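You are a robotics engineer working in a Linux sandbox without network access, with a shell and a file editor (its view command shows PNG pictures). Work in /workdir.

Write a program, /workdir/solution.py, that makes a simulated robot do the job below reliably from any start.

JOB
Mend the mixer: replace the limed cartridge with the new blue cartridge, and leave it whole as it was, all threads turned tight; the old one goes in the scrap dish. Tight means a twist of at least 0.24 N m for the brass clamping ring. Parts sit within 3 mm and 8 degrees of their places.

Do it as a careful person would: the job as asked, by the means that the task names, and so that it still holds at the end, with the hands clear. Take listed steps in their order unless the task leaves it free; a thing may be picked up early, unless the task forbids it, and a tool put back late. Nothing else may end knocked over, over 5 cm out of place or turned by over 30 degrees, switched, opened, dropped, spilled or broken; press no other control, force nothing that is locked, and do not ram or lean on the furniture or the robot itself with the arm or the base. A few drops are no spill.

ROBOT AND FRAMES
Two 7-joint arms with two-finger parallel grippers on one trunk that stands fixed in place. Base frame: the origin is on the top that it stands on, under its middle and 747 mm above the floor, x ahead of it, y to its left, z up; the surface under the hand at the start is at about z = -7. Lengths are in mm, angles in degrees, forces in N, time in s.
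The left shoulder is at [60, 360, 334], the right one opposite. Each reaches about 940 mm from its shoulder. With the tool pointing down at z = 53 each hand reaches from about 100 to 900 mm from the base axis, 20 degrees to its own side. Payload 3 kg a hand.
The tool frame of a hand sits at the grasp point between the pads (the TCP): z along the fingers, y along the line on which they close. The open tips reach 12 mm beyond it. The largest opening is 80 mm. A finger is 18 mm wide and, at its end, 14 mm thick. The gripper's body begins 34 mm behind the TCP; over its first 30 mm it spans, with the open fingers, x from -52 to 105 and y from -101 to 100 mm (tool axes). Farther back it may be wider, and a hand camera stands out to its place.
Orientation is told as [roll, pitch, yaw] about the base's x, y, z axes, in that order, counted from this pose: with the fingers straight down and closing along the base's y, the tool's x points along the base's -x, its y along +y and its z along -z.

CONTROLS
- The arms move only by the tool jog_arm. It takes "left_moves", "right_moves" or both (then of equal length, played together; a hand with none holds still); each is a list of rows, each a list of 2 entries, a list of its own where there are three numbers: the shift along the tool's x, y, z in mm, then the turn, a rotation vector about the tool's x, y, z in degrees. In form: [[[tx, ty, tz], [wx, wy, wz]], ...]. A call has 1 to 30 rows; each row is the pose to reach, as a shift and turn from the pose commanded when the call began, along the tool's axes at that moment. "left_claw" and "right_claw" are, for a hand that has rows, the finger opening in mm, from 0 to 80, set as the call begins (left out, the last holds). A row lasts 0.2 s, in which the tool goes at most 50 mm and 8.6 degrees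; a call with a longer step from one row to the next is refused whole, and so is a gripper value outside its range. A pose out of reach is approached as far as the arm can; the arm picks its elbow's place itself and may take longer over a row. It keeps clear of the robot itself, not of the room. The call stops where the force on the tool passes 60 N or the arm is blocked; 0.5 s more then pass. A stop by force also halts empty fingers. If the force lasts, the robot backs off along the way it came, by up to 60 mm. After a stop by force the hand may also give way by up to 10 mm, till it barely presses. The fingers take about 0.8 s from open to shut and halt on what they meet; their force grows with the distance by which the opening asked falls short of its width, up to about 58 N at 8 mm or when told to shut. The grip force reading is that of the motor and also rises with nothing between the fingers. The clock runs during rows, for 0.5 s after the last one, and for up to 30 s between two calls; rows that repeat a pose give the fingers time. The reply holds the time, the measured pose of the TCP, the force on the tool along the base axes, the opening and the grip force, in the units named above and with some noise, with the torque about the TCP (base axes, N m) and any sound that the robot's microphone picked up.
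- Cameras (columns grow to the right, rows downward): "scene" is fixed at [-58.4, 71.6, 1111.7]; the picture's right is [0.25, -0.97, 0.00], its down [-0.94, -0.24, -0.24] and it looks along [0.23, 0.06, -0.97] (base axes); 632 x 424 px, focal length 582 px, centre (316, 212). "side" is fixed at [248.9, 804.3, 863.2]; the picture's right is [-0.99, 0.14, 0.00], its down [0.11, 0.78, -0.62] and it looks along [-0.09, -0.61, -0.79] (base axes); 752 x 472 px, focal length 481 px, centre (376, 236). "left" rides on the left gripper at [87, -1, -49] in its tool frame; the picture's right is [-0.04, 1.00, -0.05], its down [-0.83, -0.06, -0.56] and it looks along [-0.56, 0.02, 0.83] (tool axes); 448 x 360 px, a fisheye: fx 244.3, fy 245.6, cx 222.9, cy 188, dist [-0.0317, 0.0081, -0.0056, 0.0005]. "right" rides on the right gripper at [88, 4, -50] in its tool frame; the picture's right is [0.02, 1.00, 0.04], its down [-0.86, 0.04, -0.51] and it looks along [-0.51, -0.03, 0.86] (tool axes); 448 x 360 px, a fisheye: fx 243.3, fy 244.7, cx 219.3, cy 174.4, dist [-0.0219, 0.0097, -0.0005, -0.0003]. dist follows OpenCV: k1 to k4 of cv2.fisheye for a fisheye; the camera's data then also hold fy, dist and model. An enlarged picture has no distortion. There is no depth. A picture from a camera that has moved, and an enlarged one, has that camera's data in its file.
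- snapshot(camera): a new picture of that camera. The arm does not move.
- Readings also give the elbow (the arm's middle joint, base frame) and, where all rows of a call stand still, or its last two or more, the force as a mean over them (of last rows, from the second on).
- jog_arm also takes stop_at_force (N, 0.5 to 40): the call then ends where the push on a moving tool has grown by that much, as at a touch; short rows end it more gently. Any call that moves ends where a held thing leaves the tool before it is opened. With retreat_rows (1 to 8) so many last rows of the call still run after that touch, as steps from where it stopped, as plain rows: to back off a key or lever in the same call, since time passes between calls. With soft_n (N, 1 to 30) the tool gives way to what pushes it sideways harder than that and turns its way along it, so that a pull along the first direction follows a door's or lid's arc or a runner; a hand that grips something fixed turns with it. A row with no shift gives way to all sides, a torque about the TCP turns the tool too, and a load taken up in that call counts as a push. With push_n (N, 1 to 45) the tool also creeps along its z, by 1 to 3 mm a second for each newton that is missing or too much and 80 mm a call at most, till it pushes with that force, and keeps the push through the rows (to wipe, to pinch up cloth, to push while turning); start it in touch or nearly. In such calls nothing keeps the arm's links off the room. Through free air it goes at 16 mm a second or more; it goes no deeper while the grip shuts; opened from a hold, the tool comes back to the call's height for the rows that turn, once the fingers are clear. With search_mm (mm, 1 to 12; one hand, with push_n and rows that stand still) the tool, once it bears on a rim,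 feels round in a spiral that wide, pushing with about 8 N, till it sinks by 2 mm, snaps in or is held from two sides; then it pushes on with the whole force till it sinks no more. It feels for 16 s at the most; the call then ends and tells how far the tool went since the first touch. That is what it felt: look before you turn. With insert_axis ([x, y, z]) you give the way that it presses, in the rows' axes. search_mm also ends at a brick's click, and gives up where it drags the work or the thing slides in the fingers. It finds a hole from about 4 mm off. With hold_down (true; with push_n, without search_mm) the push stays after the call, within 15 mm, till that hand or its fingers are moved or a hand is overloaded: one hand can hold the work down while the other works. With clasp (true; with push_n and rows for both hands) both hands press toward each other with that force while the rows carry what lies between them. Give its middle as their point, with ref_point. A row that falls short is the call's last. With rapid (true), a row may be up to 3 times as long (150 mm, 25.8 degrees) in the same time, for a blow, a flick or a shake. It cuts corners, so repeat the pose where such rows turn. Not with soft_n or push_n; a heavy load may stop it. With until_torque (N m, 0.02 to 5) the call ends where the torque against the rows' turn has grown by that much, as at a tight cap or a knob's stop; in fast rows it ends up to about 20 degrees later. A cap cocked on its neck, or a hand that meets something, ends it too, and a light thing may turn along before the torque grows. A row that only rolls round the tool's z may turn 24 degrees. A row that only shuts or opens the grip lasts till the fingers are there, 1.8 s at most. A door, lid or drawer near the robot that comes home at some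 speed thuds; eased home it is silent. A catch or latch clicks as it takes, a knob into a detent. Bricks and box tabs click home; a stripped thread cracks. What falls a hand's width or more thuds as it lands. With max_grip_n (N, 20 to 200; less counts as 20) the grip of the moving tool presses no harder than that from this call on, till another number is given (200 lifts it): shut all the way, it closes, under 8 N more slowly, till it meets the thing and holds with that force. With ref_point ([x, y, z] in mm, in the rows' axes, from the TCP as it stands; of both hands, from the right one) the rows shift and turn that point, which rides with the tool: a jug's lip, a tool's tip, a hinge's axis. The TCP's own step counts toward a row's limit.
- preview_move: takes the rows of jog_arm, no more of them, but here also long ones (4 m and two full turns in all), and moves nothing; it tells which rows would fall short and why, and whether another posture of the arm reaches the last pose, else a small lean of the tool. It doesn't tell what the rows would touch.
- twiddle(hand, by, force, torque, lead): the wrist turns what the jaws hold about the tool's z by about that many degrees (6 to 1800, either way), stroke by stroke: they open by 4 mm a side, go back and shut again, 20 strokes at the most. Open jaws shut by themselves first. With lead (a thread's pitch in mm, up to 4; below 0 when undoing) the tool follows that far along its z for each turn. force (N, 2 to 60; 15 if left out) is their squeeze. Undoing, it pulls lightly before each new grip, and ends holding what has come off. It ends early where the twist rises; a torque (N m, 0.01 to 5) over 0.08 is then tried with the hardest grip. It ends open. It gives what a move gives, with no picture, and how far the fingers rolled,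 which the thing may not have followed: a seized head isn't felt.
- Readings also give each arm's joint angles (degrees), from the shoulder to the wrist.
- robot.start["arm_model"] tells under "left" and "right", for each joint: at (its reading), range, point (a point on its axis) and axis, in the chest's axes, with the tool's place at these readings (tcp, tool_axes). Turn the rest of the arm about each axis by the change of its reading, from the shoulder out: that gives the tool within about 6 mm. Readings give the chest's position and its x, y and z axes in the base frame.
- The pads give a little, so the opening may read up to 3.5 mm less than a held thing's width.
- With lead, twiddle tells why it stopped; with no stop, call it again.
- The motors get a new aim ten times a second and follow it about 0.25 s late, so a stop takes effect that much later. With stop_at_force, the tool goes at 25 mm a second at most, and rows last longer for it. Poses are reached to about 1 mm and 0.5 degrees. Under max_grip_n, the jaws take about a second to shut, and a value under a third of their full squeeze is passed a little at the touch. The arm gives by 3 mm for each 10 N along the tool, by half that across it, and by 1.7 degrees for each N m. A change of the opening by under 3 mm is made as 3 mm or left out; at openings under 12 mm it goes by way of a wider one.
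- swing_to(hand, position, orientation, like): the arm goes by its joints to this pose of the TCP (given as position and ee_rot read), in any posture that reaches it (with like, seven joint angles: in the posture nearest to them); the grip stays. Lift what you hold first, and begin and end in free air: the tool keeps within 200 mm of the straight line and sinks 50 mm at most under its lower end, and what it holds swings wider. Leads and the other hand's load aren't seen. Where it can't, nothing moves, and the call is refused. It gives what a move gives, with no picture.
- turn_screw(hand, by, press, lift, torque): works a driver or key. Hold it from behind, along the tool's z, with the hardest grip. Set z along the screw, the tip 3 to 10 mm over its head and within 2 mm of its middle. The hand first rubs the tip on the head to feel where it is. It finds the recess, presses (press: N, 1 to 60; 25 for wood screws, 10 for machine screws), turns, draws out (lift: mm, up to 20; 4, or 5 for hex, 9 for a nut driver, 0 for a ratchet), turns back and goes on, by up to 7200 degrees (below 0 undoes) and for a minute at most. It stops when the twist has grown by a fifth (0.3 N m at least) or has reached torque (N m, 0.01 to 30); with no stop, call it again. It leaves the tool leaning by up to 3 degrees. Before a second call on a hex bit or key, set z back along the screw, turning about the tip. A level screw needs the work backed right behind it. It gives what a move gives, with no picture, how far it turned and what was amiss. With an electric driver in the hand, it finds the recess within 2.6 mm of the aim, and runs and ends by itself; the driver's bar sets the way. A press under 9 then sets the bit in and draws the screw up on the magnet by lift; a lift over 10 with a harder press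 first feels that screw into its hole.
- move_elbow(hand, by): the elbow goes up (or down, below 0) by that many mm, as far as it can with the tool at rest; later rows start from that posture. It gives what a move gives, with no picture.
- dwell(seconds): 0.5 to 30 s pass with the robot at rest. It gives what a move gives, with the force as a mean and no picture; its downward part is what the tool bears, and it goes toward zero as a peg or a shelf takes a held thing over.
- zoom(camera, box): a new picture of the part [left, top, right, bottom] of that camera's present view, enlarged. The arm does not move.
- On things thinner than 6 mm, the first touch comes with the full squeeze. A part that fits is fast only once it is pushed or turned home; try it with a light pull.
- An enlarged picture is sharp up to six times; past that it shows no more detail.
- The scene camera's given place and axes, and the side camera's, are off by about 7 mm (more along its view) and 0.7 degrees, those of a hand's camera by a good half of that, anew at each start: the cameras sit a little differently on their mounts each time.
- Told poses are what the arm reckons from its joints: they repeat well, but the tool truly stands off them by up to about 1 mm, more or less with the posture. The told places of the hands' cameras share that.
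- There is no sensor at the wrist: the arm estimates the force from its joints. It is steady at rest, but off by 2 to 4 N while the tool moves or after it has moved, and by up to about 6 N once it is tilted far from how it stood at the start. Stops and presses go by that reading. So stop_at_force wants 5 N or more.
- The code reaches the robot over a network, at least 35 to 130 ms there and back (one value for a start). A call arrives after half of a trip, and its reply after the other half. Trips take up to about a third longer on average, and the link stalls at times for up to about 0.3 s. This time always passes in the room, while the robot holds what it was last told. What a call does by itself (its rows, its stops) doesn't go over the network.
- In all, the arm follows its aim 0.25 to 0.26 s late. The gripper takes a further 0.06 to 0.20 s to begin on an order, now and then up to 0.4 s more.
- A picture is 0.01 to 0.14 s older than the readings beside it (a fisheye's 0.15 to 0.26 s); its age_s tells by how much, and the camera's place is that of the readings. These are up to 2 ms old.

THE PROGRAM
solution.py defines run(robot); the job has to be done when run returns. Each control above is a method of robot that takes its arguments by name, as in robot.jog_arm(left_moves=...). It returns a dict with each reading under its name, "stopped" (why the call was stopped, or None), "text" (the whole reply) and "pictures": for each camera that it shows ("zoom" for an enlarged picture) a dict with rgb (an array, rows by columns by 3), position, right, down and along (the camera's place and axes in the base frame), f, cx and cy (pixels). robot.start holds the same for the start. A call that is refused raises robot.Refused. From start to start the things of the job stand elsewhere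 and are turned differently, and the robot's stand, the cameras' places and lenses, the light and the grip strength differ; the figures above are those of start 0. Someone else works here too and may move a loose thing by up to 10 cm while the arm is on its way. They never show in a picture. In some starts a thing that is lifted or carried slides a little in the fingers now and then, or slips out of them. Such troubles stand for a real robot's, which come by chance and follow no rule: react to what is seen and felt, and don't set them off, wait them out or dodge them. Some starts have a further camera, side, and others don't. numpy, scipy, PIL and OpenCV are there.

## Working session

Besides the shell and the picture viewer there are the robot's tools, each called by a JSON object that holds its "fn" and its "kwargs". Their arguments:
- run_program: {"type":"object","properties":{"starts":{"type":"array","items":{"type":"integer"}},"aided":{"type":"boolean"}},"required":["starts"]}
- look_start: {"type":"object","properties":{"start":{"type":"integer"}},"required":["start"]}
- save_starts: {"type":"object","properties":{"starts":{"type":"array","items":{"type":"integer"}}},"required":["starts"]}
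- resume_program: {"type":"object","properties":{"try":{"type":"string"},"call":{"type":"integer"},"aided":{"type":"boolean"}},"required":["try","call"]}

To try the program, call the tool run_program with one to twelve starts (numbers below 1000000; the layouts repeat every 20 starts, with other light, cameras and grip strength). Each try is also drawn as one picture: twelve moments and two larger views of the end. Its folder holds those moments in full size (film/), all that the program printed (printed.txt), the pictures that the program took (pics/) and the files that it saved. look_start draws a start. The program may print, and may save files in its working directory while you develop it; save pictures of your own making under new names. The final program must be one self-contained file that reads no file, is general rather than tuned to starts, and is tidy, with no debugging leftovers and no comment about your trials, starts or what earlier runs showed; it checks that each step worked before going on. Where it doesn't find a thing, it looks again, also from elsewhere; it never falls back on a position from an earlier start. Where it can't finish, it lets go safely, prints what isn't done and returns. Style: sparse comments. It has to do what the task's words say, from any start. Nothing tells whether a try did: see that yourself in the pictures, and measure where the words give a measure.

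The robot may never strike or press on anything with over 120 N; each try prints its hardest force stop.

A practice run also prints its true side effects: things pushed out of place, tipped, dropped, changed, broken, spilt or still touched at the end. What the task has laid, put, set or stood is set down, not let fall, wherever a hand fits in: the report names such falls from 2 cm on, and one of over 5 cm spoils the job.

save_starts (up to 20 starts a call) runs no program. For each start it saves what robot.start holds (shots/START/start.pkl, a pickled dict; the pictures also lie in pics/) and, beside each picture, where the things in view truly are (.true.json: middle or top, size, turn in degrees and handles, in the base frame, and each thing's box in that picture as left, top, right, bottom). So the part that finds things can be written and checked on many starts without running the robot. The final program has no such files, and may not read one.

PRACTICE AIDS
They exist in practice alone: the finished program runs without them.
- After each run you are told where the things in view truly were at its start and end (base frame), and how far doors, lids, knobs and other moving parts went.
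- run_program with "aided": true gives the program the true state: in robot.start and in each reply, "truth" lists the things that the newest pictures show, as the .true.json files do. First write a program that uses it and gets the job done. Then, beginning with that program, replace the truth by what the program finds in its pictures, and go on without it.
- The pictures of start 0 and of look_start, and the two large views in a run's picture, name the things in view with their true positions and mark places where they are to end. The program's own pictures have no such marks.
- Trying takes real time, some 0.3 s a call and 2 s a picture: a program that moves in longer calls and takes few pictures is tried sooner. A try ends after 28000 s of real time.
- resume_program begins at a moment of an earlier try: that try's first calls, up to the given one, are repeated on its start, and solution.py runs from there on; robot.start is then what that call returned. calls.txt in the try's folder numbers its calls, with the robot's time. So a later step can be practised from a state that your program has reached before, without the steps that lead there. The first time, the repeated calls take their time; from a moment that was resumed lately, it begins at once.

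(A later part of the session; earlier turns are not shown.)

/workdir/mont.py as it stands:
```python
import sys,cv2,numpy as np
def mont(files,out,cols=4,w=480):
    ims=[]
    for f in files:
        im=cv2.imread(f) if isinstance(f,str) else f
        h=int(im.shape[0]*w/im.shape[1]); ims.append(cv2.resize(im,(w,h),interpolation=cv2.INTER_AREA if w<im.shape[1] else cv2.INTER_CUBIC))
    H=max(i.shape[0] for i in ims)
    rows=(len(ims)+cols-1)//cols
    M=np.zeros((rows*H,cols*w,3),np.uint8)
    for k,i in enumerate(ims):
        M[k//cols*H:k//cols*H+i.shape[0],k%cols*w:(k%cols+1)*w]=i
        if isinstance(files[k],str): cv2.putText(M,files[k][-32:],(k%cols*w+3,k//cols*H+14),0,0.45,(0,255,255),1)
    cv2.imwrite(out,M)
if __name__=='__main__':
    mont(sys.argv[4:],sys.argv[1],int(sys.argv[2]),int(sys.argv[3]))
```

View /tmp/m.png

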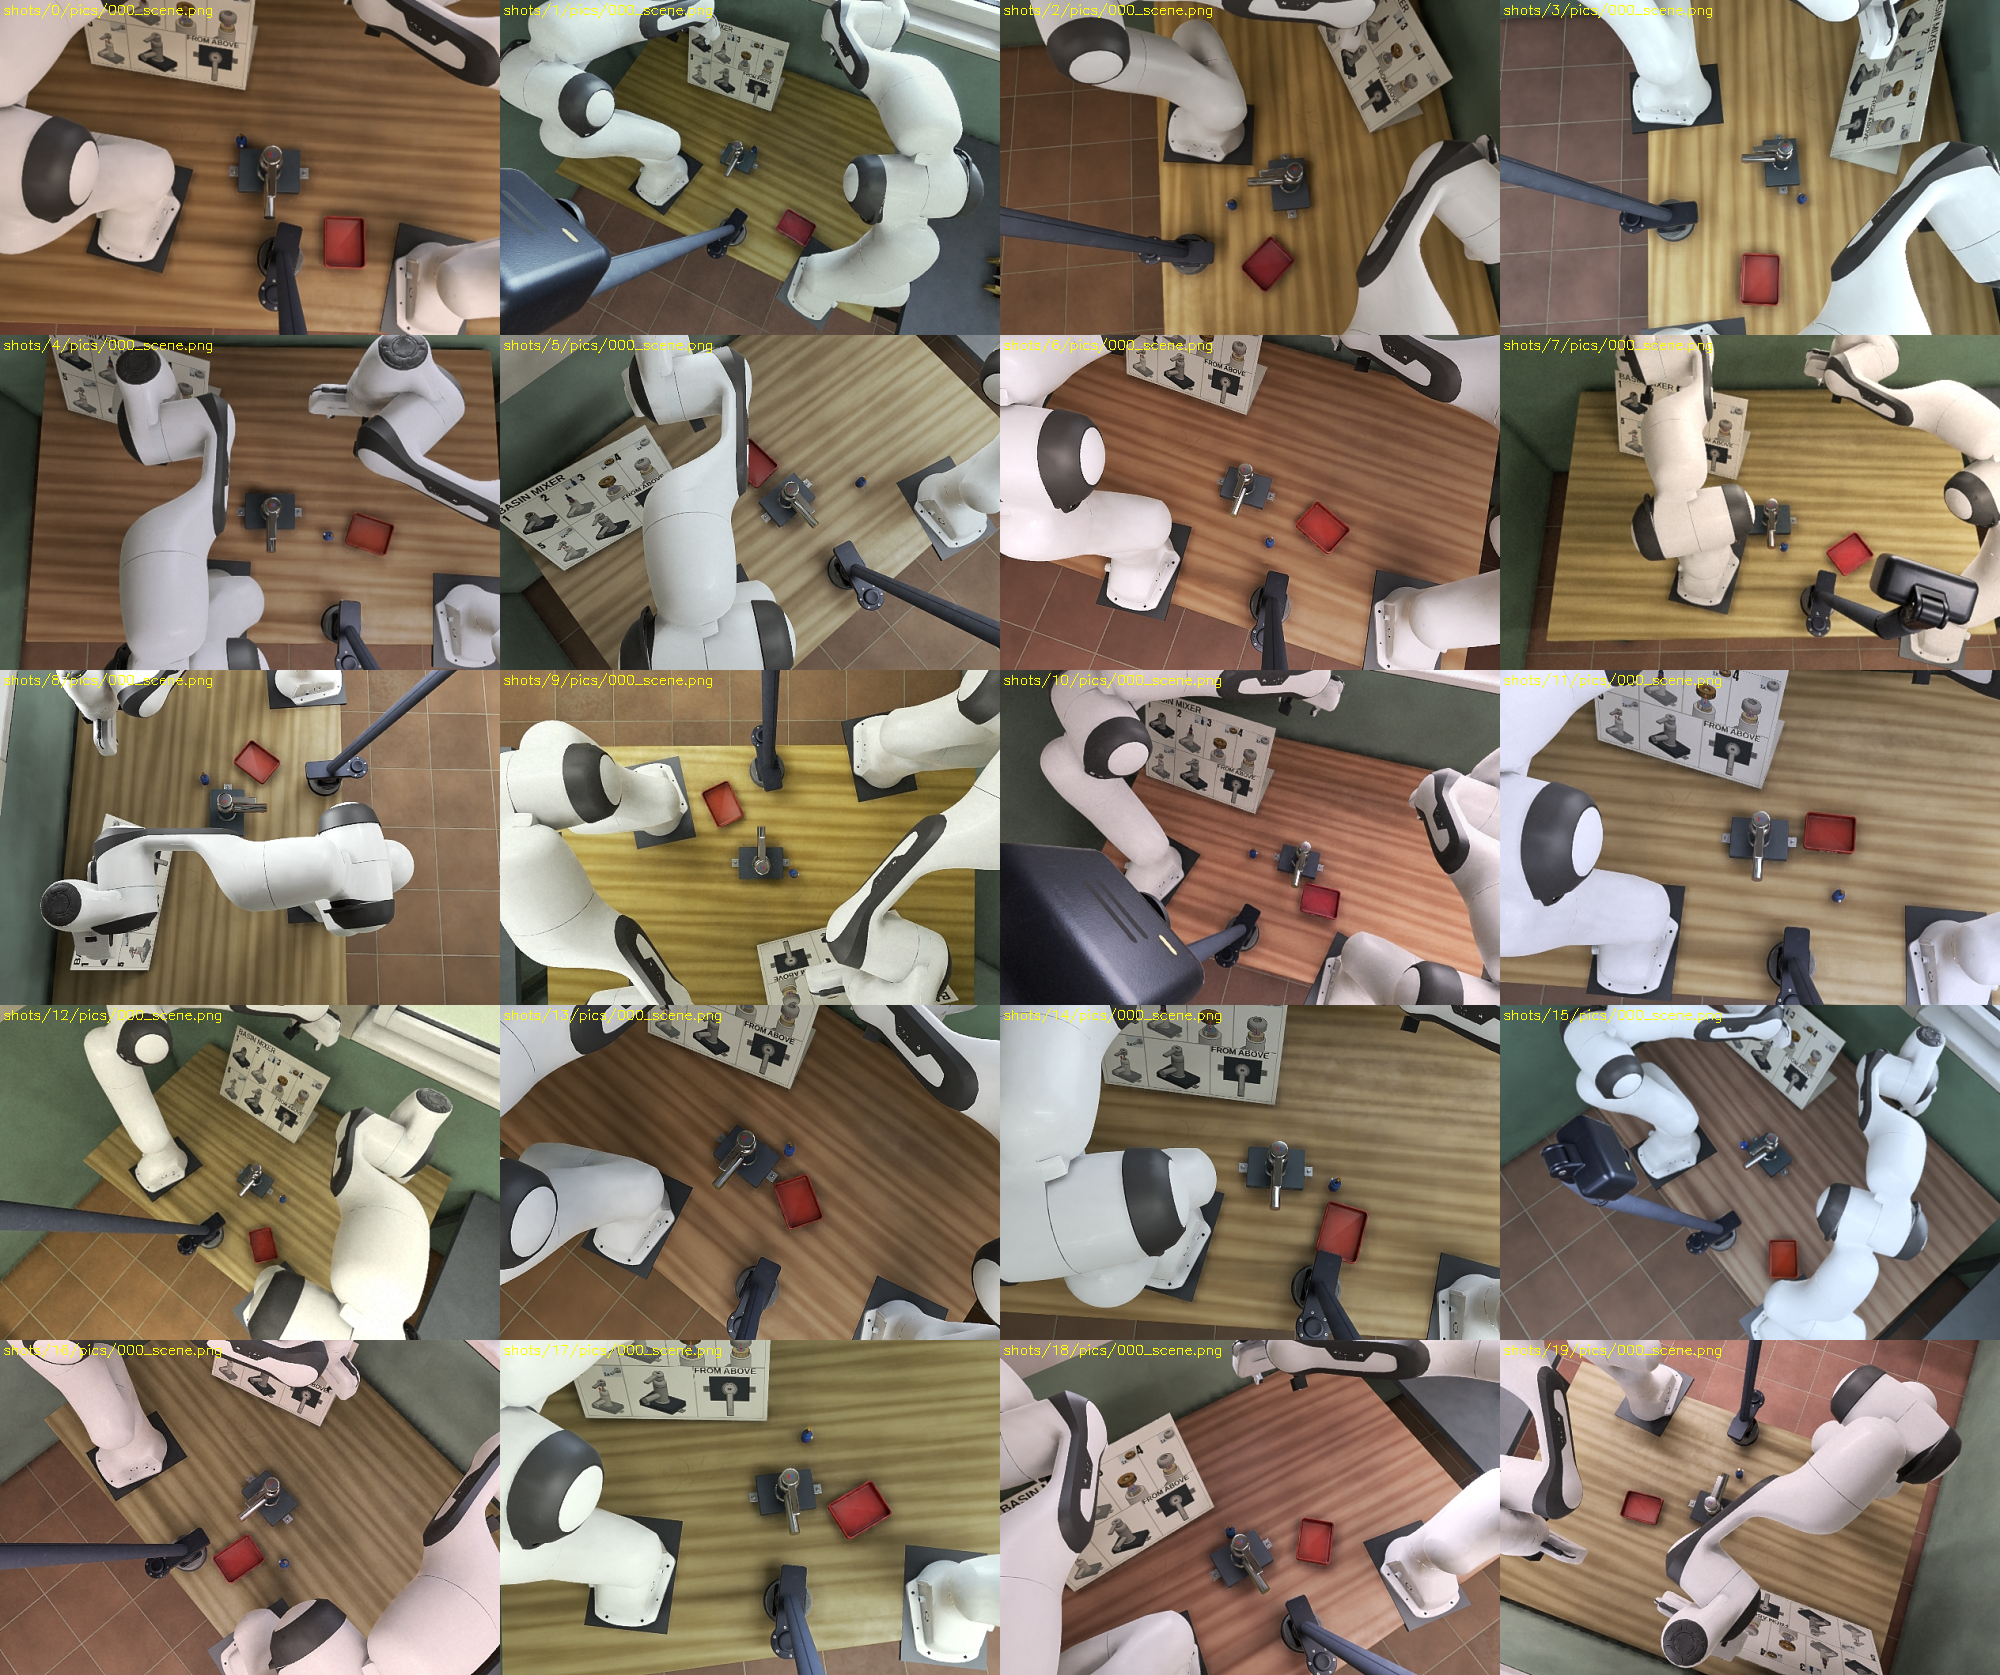

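```bash
cd /workdir; cat > base.py <<'E'
import numpy as np, cv2
from scipy.spatial.transform import Rotation as Rot
R0 = np.diag([-1.0, 1.0, -1.0])
def rot_of(rpy): return Rot.from_euler('xyz', rpy, degrees=True).as_matrix() @ R0
def rpy_of(R): return Rot.from_matrix(R @ R0).as_euler('xyz', degrees=True)
def project(pic, P):
    d = np.asarray(P, float) - pic['position']
    x, y, z = d @ pic['right'], d @ pic['down'], d @ pic['along']
    if pic.get('model') == 'fisheye':
        r = np.hypot(x, y) + 1e-9
        t = np.arctan2(r, z); k = pic['dist']
        td = t * (1 + k[0]*t**2 + k[1]*t**4 + k[2]*t**6 + k[3]*t**8)
        return np.stack([pic['cx'] + pic['f']*td*x/r, pic['cy'] + pic['fy']*td*y/r], -1)
    return np.stack([pic['cx'] + pic['f']*x/z, pic['cy'] + pic.get('fy', pic['f'])*y/z], -1)
E
cat base.py > solution.py; cat >> solution.py <<'E'
def run(robot):
    s=robot.start
    T={t['name']:t for t in s['truth']}
    print(s['truth'])
    for cam in ('side','scene'):
        p=s['pictures'][cam]
        for n,h in (('chrome shroud',60),('blue cartridge',30)):
            u,v=project(p,T[n]['centre'])
            r=robot.zoom(camera=cam,box=[u-h,v-h,u+h,v+h])
            print(r['text']); print({k:(v if k!='rgb' else v.shape) for k,v in r['pictures']['zoom'].items()})
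    for box in ([60,30,410,230],[60,80,240,210],[200,70,400,200],[180,30,380,110],[80,40,200,120]):
        r=robot.zoom(camera='left',box=box)
        print({k:(v if k!='rgb' else v.shape) for k,v in r['pictures']['zoom'].items()})
    r=robot.zoom(camera='scene',box=[105,0,330,120])
E
```

```text
(no output)
```

{"fn": "run_program", "kwargs": {"starts": [0], "aided": true}}

```text
start 0: the program ran to its end; ended at 1 s after 10 calls; force stops 0; side effects: none; picture: runs/002_start0/film.png
truly, at the start (base frame, mm): blue cartridge middle [252.0, 161.0, 33.0], turned -74.0 degrees; chrome shroud middle [199.0, 77.0, 119.0], turned -77.0 degrees; mixer lever middle [165.0, 69.0, 153.0], turned -77.0 degrees; scrap dish top [76.0, -139.0, -3.0], turned 12.0 degrees; basin mixer leaflet middle [474.0, 401.0, 122.0], turned -86.0 degrees
truly, at the end (base frame, mm): blue cartridge middle [252.0, 161.0, 33.0], turned -74.0 degrees; chrome shroud middle [199.0, 77.0, 119.0], turned -77.0 degrees; mixer lever middle [165.0, 69.0, 153.0], turned -77.0 degrees; scrap dish top [76.0, -139.0, -3.0], turned 12.0 degrees; basin mixer leaflet middle [474.0, 401.0, 122.0], turned -86.0 degrees
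6.0, 'tilt': 0, 'foot_top_z': [-7.0, 252.0]}]
3.93 times; it has an f, cx and cy of its own
{'position': array([248.9, 804.3, 863.2]), 'right': array([-0.9904,  0.1379,  0.    ]), 'down': array([ 0.1085,  0.7796, -0.6168]), 'along': array([-0.0851, -0.6109, -0.7871]), 'f': 1890.8, 'cx': 468.8, 'cy': 443.3, 'age_s': 0.029, 'rgb': (472, 752, 3)}
7.87 times; it has an f, cx and cy of its own
{'position': array([248.9, 804.3, 863.2]), 'right': array([-0.9904,  0.1379,  0.    ]), 'down': array([ 0.1085,  0.7796, -0.6168]), 'along': array([-0.0851, -0.6109, -0.7871]), 'f': 3781.6, 'cx': 708.0, 'cy': 196.7, 'age_s': 0.046, 'rgb': (472, 752, 3)}
3.53 times; it has an f, cx and cy of its own
{'position': array([ -58.4,   71.6, 1111.7]), 'right': array([ 0.2473, -0.9689,  0.    ]), 'down': array([-0.9416, -0.2403, -0.236 ]), 'along': array([ 0.2287,  0.0583, -0.9718]), 'f': 2058.0, 'cx': 198.7, 'cy': 230.7, 'age_s': 0.028, 'rgb': (424, 632, 3)}
7.07 times; it has an f, cx and cy of its own
{'position': array([ -58.4,   71.6, 1111.7]), 'right': array([ 0.2473, -0.9689,  0.    ]), 'down': array([-0.9416, -0.2403, -0.236 ]), 'along': array([ 0.2287,  0.0583, -0.9718]), 'f': 4116.1, 'cx': 352.0, 'cy': 428.9, 'age_s': 0.021, 'rgb': (424, 632, 3)}
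{'position': array([381. , 386.3, 435.9]), 'right': array([0.0356, 0.9983, 0.0479]), 'down': array([ 0.8243, -0.0565,  0.5634]), 'along': array([ 0.5651,  0.0194, -0.8248]), 'f': 195.7, 'cx': 197.2, 'cy': 307.1, 'age_s': 0.156, 'rgb': (448, 448, 3)}
{'position': array([381. , 386.3, 435.9]), 'right': array([0.0356, 0.9983, 0.0479]), 'down': array([ 0.8243, -0.0564,  0.5634]), 'along': array([ 0.5651,  0.0194, -0.8248]), 'f': 466.7, 'cx': 412.6, 'cy': 334.7, 'age_s': 0.183, 'rgb': (448, 448, 3)}
{'position': array([381. , 386.3, 435.9]), 'right': array([0.0355, 0.9983, 0.0479]), 'down': array([ 0.8243, -0.0564,  0.5634]), 'along': array([ 0.5651,  0.0194, -0.8248]), 'f': 396.0, 'cx': 40.5, 'cy': 346.6, 'age_s': 0.166, 'rgb': (448, 448, 3)}
{'position': array([381. , 386.3, 435.9]), 'right': array([0.0355, 0.9983, 0.0479]), 'down': array([ 0.8243, -0.0564,  0.5634]), 'along': array([ 0.5651,  0.0194, -0.8248]), 'f': 384.6, 'cx': 81.0, 'cy': 471.4, 'age_s': 0.159, 'rgb': (448, 448, 3)}
{'position': array([381. , 386.3, 435.9]), 'right': array([0.0355, 0.9983, 0.0479]), 'down': array([ 0.8243, -0.0564,  0.5634]), 'along': array([ 0.5651,  0.0194, -0.8248]), 'f': 631.6, 'cx': 508.8, 'cy': 576.2, 'age_s': 0.165, 'rgb': (448, 448, 3)}
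```

```bash
cd /workdir; ls runs runs/002_start0 runs/002_start0/pics; cat runs/002_start0/calls.txt; python3 mont.py /tmp/m.png 3 640 $(ls runs/002_start0/pics/*zoom*.png)
```

```text
runs:
002_start0

runs/002_start0:
calls.txt
film
film.png
pics
printed.txt
solution.py

runs/002_start0/pics:
000_left.json
000_left.png
000_right.json
000_right.png
000_scene.json
000_scene.png
000_side.json
000_side.png
001_zoom.json
001_zoom.png
002_zoom.json
002_zoom.png
003_zoom.json
003_zoom.png
004_zoom.json
004_zoom.png
005_zoom.json
005_zoom.png
006_zoom.json
006_zoom.png
007_zoom.json
007_zoom.png
008_zoom.json
008_zoom.png
009_zoom.json
009_zoom.png
010_zoom.json
010_zoom.png
1 0.1 s zoom
2 0.1 s zoom
3 0.2 s zoom
4 0.2 s zoom
5 0.3 s zoom
6 0.3 s zoom
7 0.4 s zoom
8 0.5 s zoom
9 0.5 s zoom
10 0.8 s zoom
```

View /tmp/m.png

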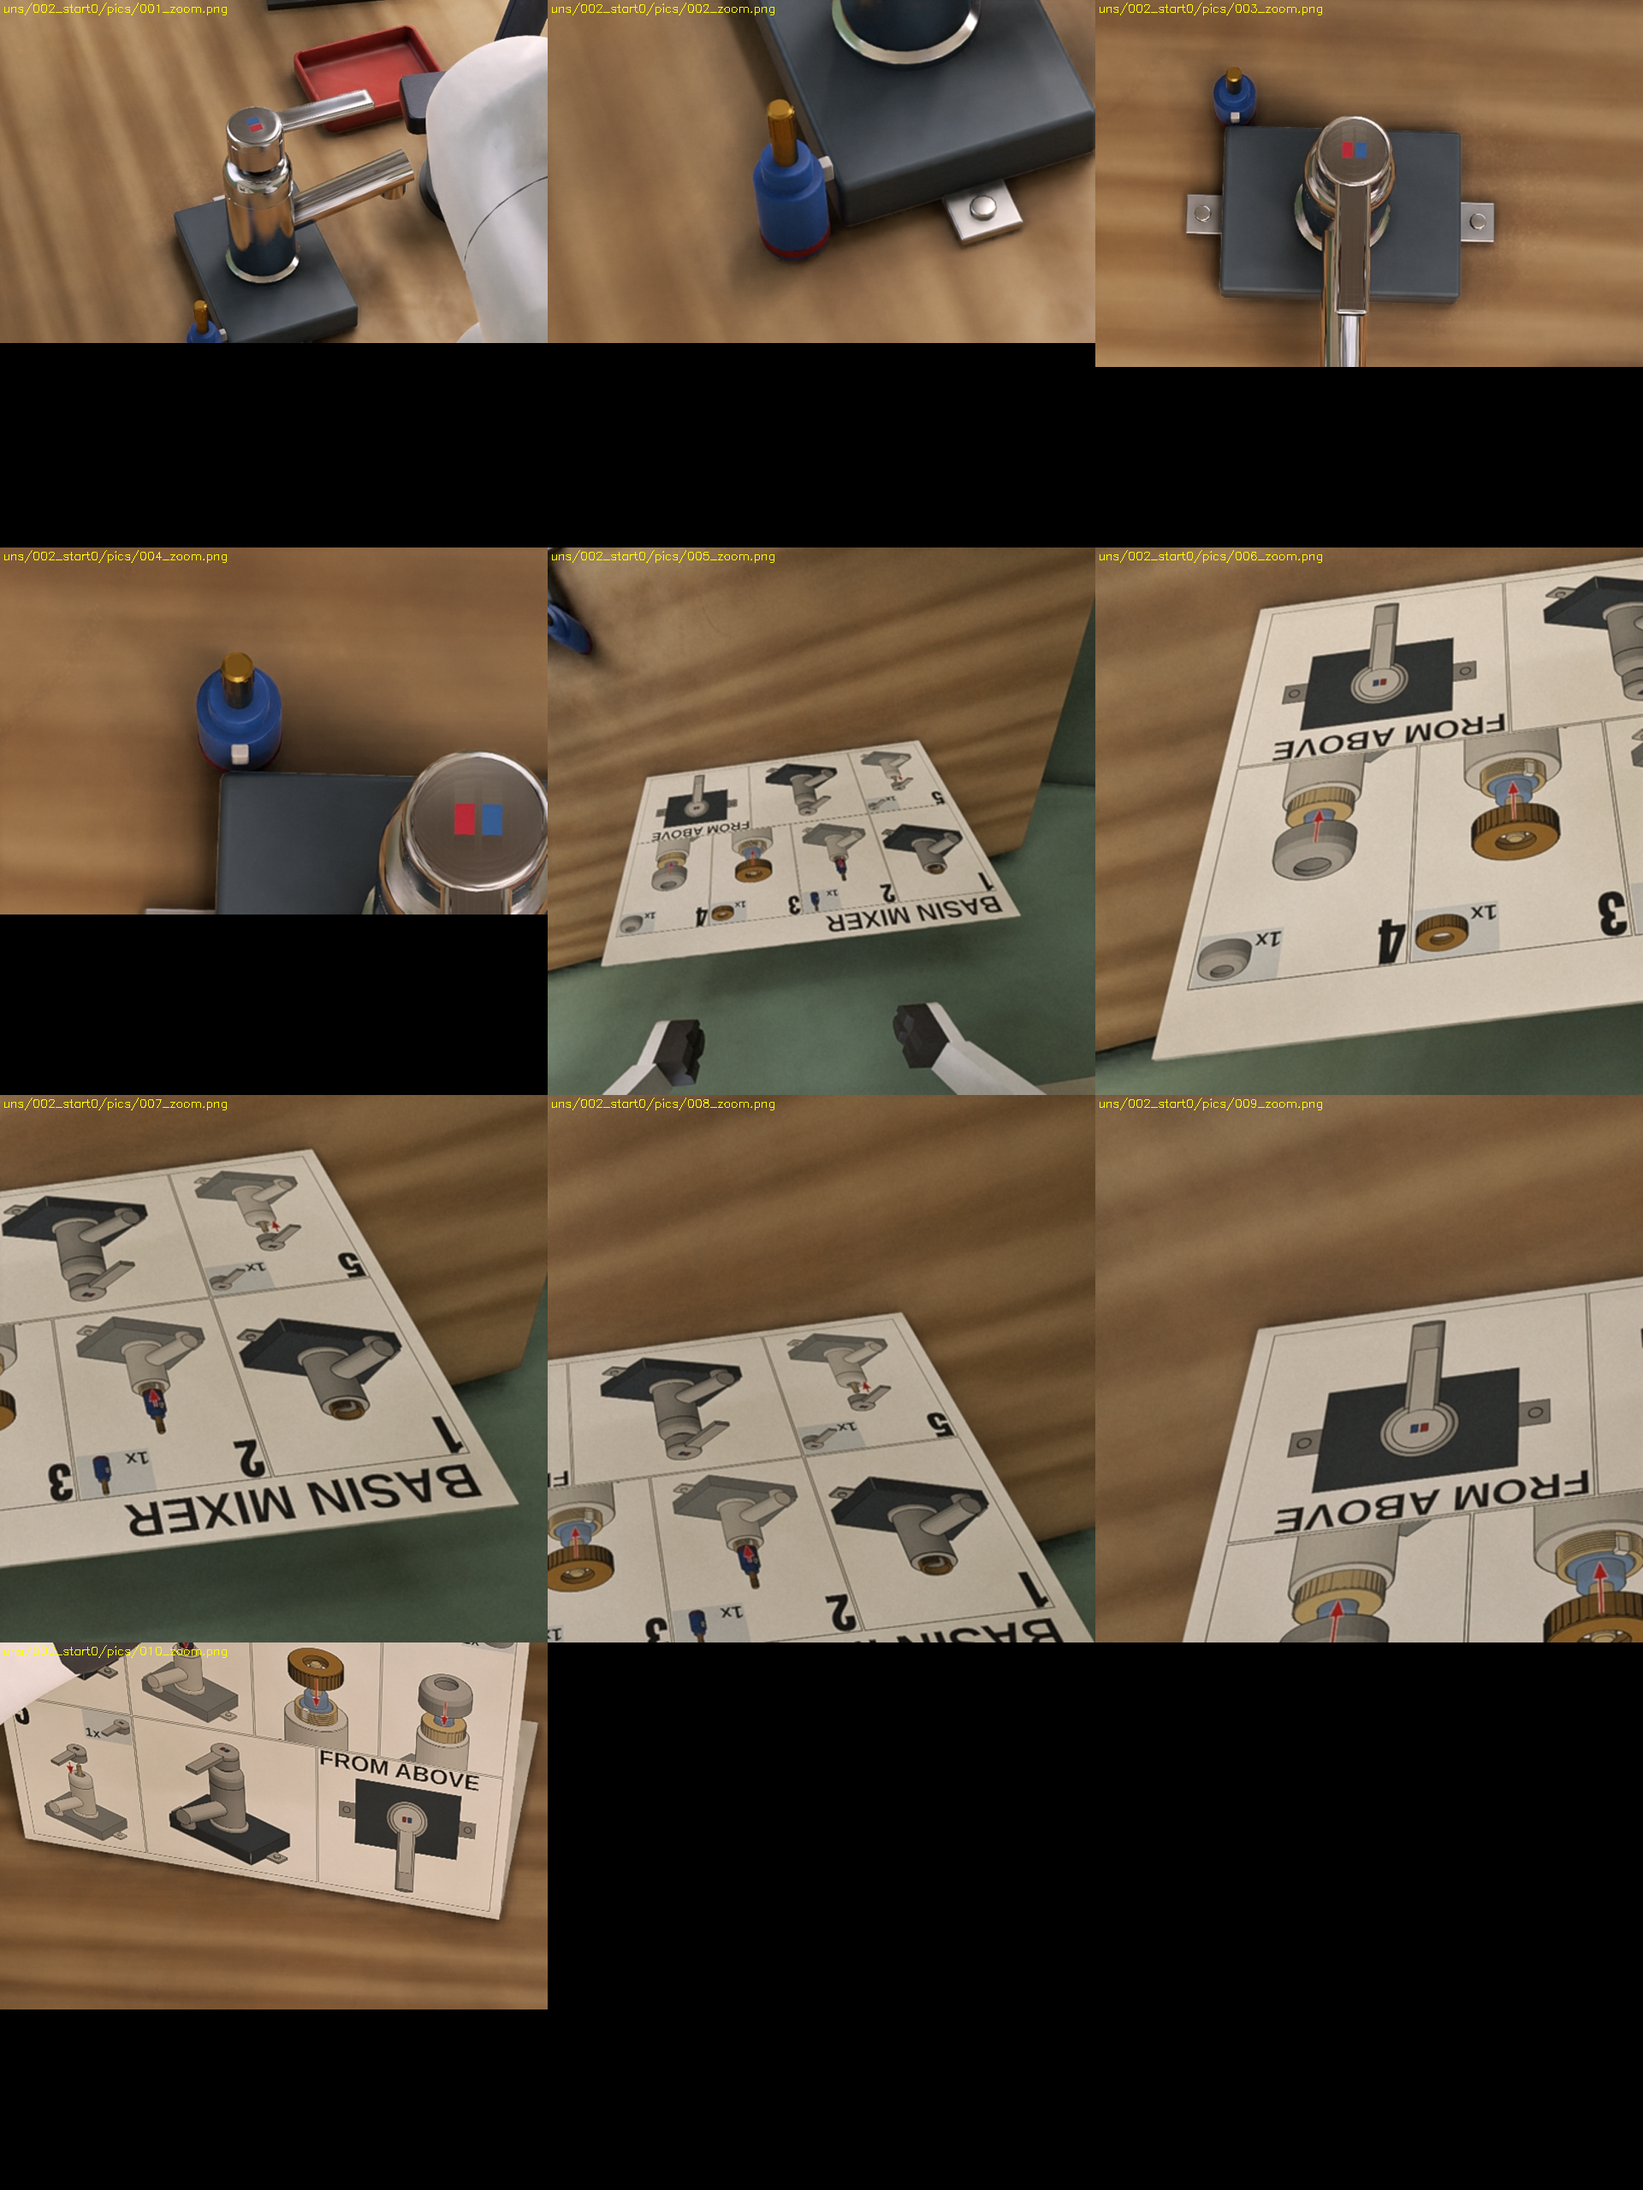

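```bash
cd /workdir; cat > exp_lib.py <<'E'
def down(yaw): return rot_of([0,0,yaw])
class Arm:
    def __init__(s, robot, hand):
        s.robot, s.hand = robot, hand; s.take(robot.start)
    def take(s, r):
        h=s.hand
        if h+'_position' in r:
            s.r=r; s.p=np.array(r[h+'_position']); s.R=rot_of(r[h+'_ee_rot']); s.F=np.array(r[h+'_force']); s.w=r[h+'_grip_width']; s.q=np.array(r[h+'_joint angles'])
        return r
    def log(s, tag):
        h=s.hand; r=s.r
        extra=[l for l in r['text'].split('\n') if not l.startswith(('left_','right_','chest','time_s'))]
        print(tag, 't',r['time_s'],'p',r[h+'_position'],r[h+'_ee_rot'],'F',r[h+'_force'],'T',r[h+'_wrist_torque'],'w',s.w,r[h+'_grip_force'],'q',np.round(s.q).astype(int).tolist(),r['stopped'] or '',extra or '')
    def jog(s, rows, claw=None, tag='', **kw):
        kw[s.hand+'_moves']=[[list(map(float,a)),list(map(float,b))] for a,b in rows]
        if claw is not None: kw[s.hand+'_claw']=float(claw)
        r=s.take(s.robot.jog_arm(**kw)); s.log(tag); return r
    def go(s, p, R=None, claw=None, step=45, tag='go', **kw):
        R=s.R if R is None else R
        d=s.R.T@(np.array(p,float)-s.p); w=Rot.from_matrix(s.R.T@R).as_rotvec(degrees=True)
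        n=int(max(1,np.ceil(np.linalg.norm(d)/step),np.ceil(np.linalg.norm(w)/8)))
        return s.jog([(d*k/n,w*k/n) for k in range(1,n+1)],claw,tag,**kw)
    def grip(s, w, n=1, **kw):
        return s.jog([((0,0,0),(0,0,0))]*n,w,'grip',**kw)
def zoom_at(robot, cam, pic, P, size):
    u,v=project(pic,P); h=pic['f']*size/np.linalg.norm(np.array(P)-pic['position'])/2
    H,W=pic['rgb'].shape[:2]
    return robot.zoom(camera=cam,box=[max(0,u-h),max(0,v-h),min(W,u+h),min(H,v+h)])
def tr(r):
    for t in r.get('truth',[]):
        if 'leaflet' not in t['name'] and 'dish' not in t['name']: print('    ',{k:v for k,v in t.items() if k!='box'})
E
cat > e.py <<'E'
def run(robot):
    s=robot.start
    T={t['name']:t for t in s['truth']}
    a=Arm(robot,'right')
    c=np.array(T['chrome shroud']['centre']); yaw=T['mixer lever']['yaw']+90
    z0,z1=T['mixer lever']['foot_top_z']; tz=T['blue cartridge']['foot_top_z'][0]
    side=s['pictures']['side']
    r=a.go([c[0],c[1],z1+100],down(yaw),60); print(list(r), list(r['pictures']))
    r=robot.snapshot(camera='right'); print(list(r), r['text'])
    a.go([c[0],c[1],z1+30],down(yaw))
    r=robot.snapshot(camera='right')
    a.go([c[0],c[1],z0+14],down(yaw),step=15)
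    a.grip(0); a.grip(0,3)
    tr(zoom_at(robot,'side',side,c,200))
    for k in range(8):
        a.jog([((0,0,-3),(0,0,0))],tag='pull')
    a.go([c[0],c[1],z0+70],down(yaw))
    tr(zoom_at(robot,'side',side,c+[0,0,30],200))
    r=robot.snapshot(camera='right')
    P=np.array([400,-150,tz+14])
    a.go([P[0],P[1],a.p[2]],down(yaw))
    a.go(P+[0,0,10],down(yaw))
    a.go(P+[0,0,-5],down(yaw),step=2,stop_at_force=5)
    a.grip(60)
    a.go(P+[0,0,80],down(yaw))
    tr(robot.snapshot(camera='right'))
    a.go([P[0],P[1],z1+60],down(yaw))
    a.go([c[0],c[1],z1+30],down(yaw),70)
    r=robot.snapshot(camera='right');tr(r)
    zoom_at(robot,'right',r['pictures']['right'],c+[0,0,10],90)
    s0,s1=T['chrome shroud']['foot_top_z']
    a.go([c[0],c[1],s0+18],down(yaw),step=15,stop_at_force=8)
    a.grip(0); a.grip(0,3)
    tr(zoom_at(robot,'side',side,c,200))
    for k in range(6):
        a.jog([((0,0,-2),(0,0,0))],tag='pull')
    tr(zoom_at(robot,'side',side,c,200))
E
cat base.py exp_lib.py e.py > solution.py
```

```text
(no output)
```

{"fn": "run_program", "kwargs": {"starts": [16], "aided": true}}

```text
start 16: the program ran to its end; ended at 41 s after 40 calls; force stops 0; side effects: mixer lever is still touched; picture: runs/003_start16/film.png
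truly, at the start (base frame, mm): blue cartridge middle [216.0, -183.0, 35.0], turned -141.0 degrees; chrome shroud middle [294.0, 3.0, 118.0], turned -83.0 degrees; mixer lever middle [260.0, -1.0, 151.0], turned -83.0 degrees; scrap dish top [114.0, -98.0, 1.0], turned -179.0 degrees; basin mixer leaflet middle [550.0, 327.0, 122.0], turned -62.0 degrees
truly, at the end (base frame, mm): blue cartridge middle [216.0, -183.0, 35.0], turned -141.0 degrees; brass clamping ring middle [294.0, 3.0, 115.0], turned -83.0 degrees; chrome shroud middle [294.0, 3.0, 118.0], turned -83.0 degrees; mixer lever middle [260.0, -2.0, 163.0], turned -83.0 degrees; limed cartridge middle [292.0, 3.0, 118.0], turned -83.0 degrees; scrap dish top [114.0, -98.0, 1.0], turned -179.0 degrees; red scrap dish middle [114.0, -98.0, 7.0], turned -179.0 degrees; basin mixer leaflet middle [550.0, 327.0, 122.0], turned -62.0 degrees
.9 q [17, -1, 40, 150, 1, 30, 50]  ["right joints allow a turn about the tool's z of: [70.0, -250.0]"]
     {'name': 'blue cartridge', 'centre': [216.0, -183.0, 35.0], 'size': [26.0, 30.0, 77.0], 'yaw': -141.0, 'tilt': 0, 'foot_top_z': [-3.0, 73.0]}
     {'name': 'chrome shroud', 'centre': [294.0, 3.0, 118.0], 'size': [51.0, 51.0, 24.0], 'yaw': -83.0, 'tilt': 0, 'foot_top_z': [106.0, 130.0]}
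     {'name': 'mixer lever', 'centre': [260.0, -1.0, 152.0], 'size': [40.0, 108.0, 27.0], 'yaw': -83.0, 'tilt': 0, 'foot_top_z': [139.0, 166.0]}
pull t 37.2 p [293.5, 2.6, 153.1] [0.1, -0.2, 6.9] F [4.2, 2.4, -1.1] T [0.17, 0.27, 0.05] w 40.3 45.5 q [17, -1, 40, 151, 1, 30, 50]  ["right joints allow a turn about the tool's z of: [70.0, -250.0]"]
pull t 38.2 p [293.5, 2.2, 155.4] [0.0, -0.1, 6.9] F [1.1, -2.2, -1.1] T [0.2, 0.11, 0.05] w 40.3 44.8 q [17, -1, 40, 150, 2, 30, 49]  ["right joints allow a turn about the tool's z of: [70.0, -250.0]"]
pull t 39.0 p [293.4, 2.3, 157.0] [0.0, -0.1, 6.9] F [0.2, -0.6, -1.6] T [0.04, 0.03, 0.0] w 40.3 44.9 q [17, -2, 40, 150, 2, 31, 49]  ["right joints allow a turn about the tool's z of: [70.0, -250.0]"]
pull t 39.8 p [293.4, 2.3, 158.9] [0.0, -0.1, 6.9] F [0.4, 0.1, -1.1] T [-0.05, 0.12, -0.05] w 40.3 45.0 q [17, -2, 40, 150, 2, 31, 49]  ["right joints allow a turn about the tool's z of: [70.0, -250.0]"]
pull t 40.5 p [293.4, 2.4, 161.0] [0.0, -0.1, 6.9] F [0.0, -1.5, -0.8] T [0.12, 0.04, -0.11] w 40.3 44.7 q [17, -2, 40, 150, 3, 31, 48]  ["right joints allow a turn about the tool's z of: [70.0, -250.0]"]
pull t 41.3 p [293.3, 2.0, 162.9] [0.0, -0.1, 7.0] F [-0.3, -2.6, -2.7] T [0.19, -0.02, -0.15] w 40.3 45.1 q [18, -3, 40, 150, 3, 32, 48]  ["right joints allow a turn about the tool's z of: [70.0, -250.0]"]
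     {'name': 'blue cartridge', 'centre': [216.0, -183.0, 35.0], 'size': [26.0, 30.0, 77.0], 'yaw': -141.0, 'tilt': 0, 'foot_top_z': [-3.0, 73.0]}
     {'name': 'brass clamping ring', 'centre': [294.0, 3.0, 115.0], 'size': [44.0, 44.0, 13.0], 'yaw': -83.0, 'tilt': 0, 'foot_top_z': [108.0, 121.0]}
     {'name': 'chrome shroud', 'centre': [294.0, 3.0, 118.0], 'size': [51.0, 51.0, 24.0], 'yaw': -83.0, 'tilt': 0, 'foot_top_z': [106.0, 130.0]}
     {'name': 'mixer lever', 'centre': [260.0, -2.0, 163.0], 'size': [40.0, 108.0, 27.0], 'yaw': -83.0, 'tilt': 0, 'foot_top_z': [149.0, 177.0]}
     {'name': 'limed cartridge', 'centre': [292.0, 3.0, 118.0], 'size': [26.0, 30.0, 77.0], 'yaw': -83.0, 'tilt': 0, 'foot_top_z': [80.0, 156.0]}
```

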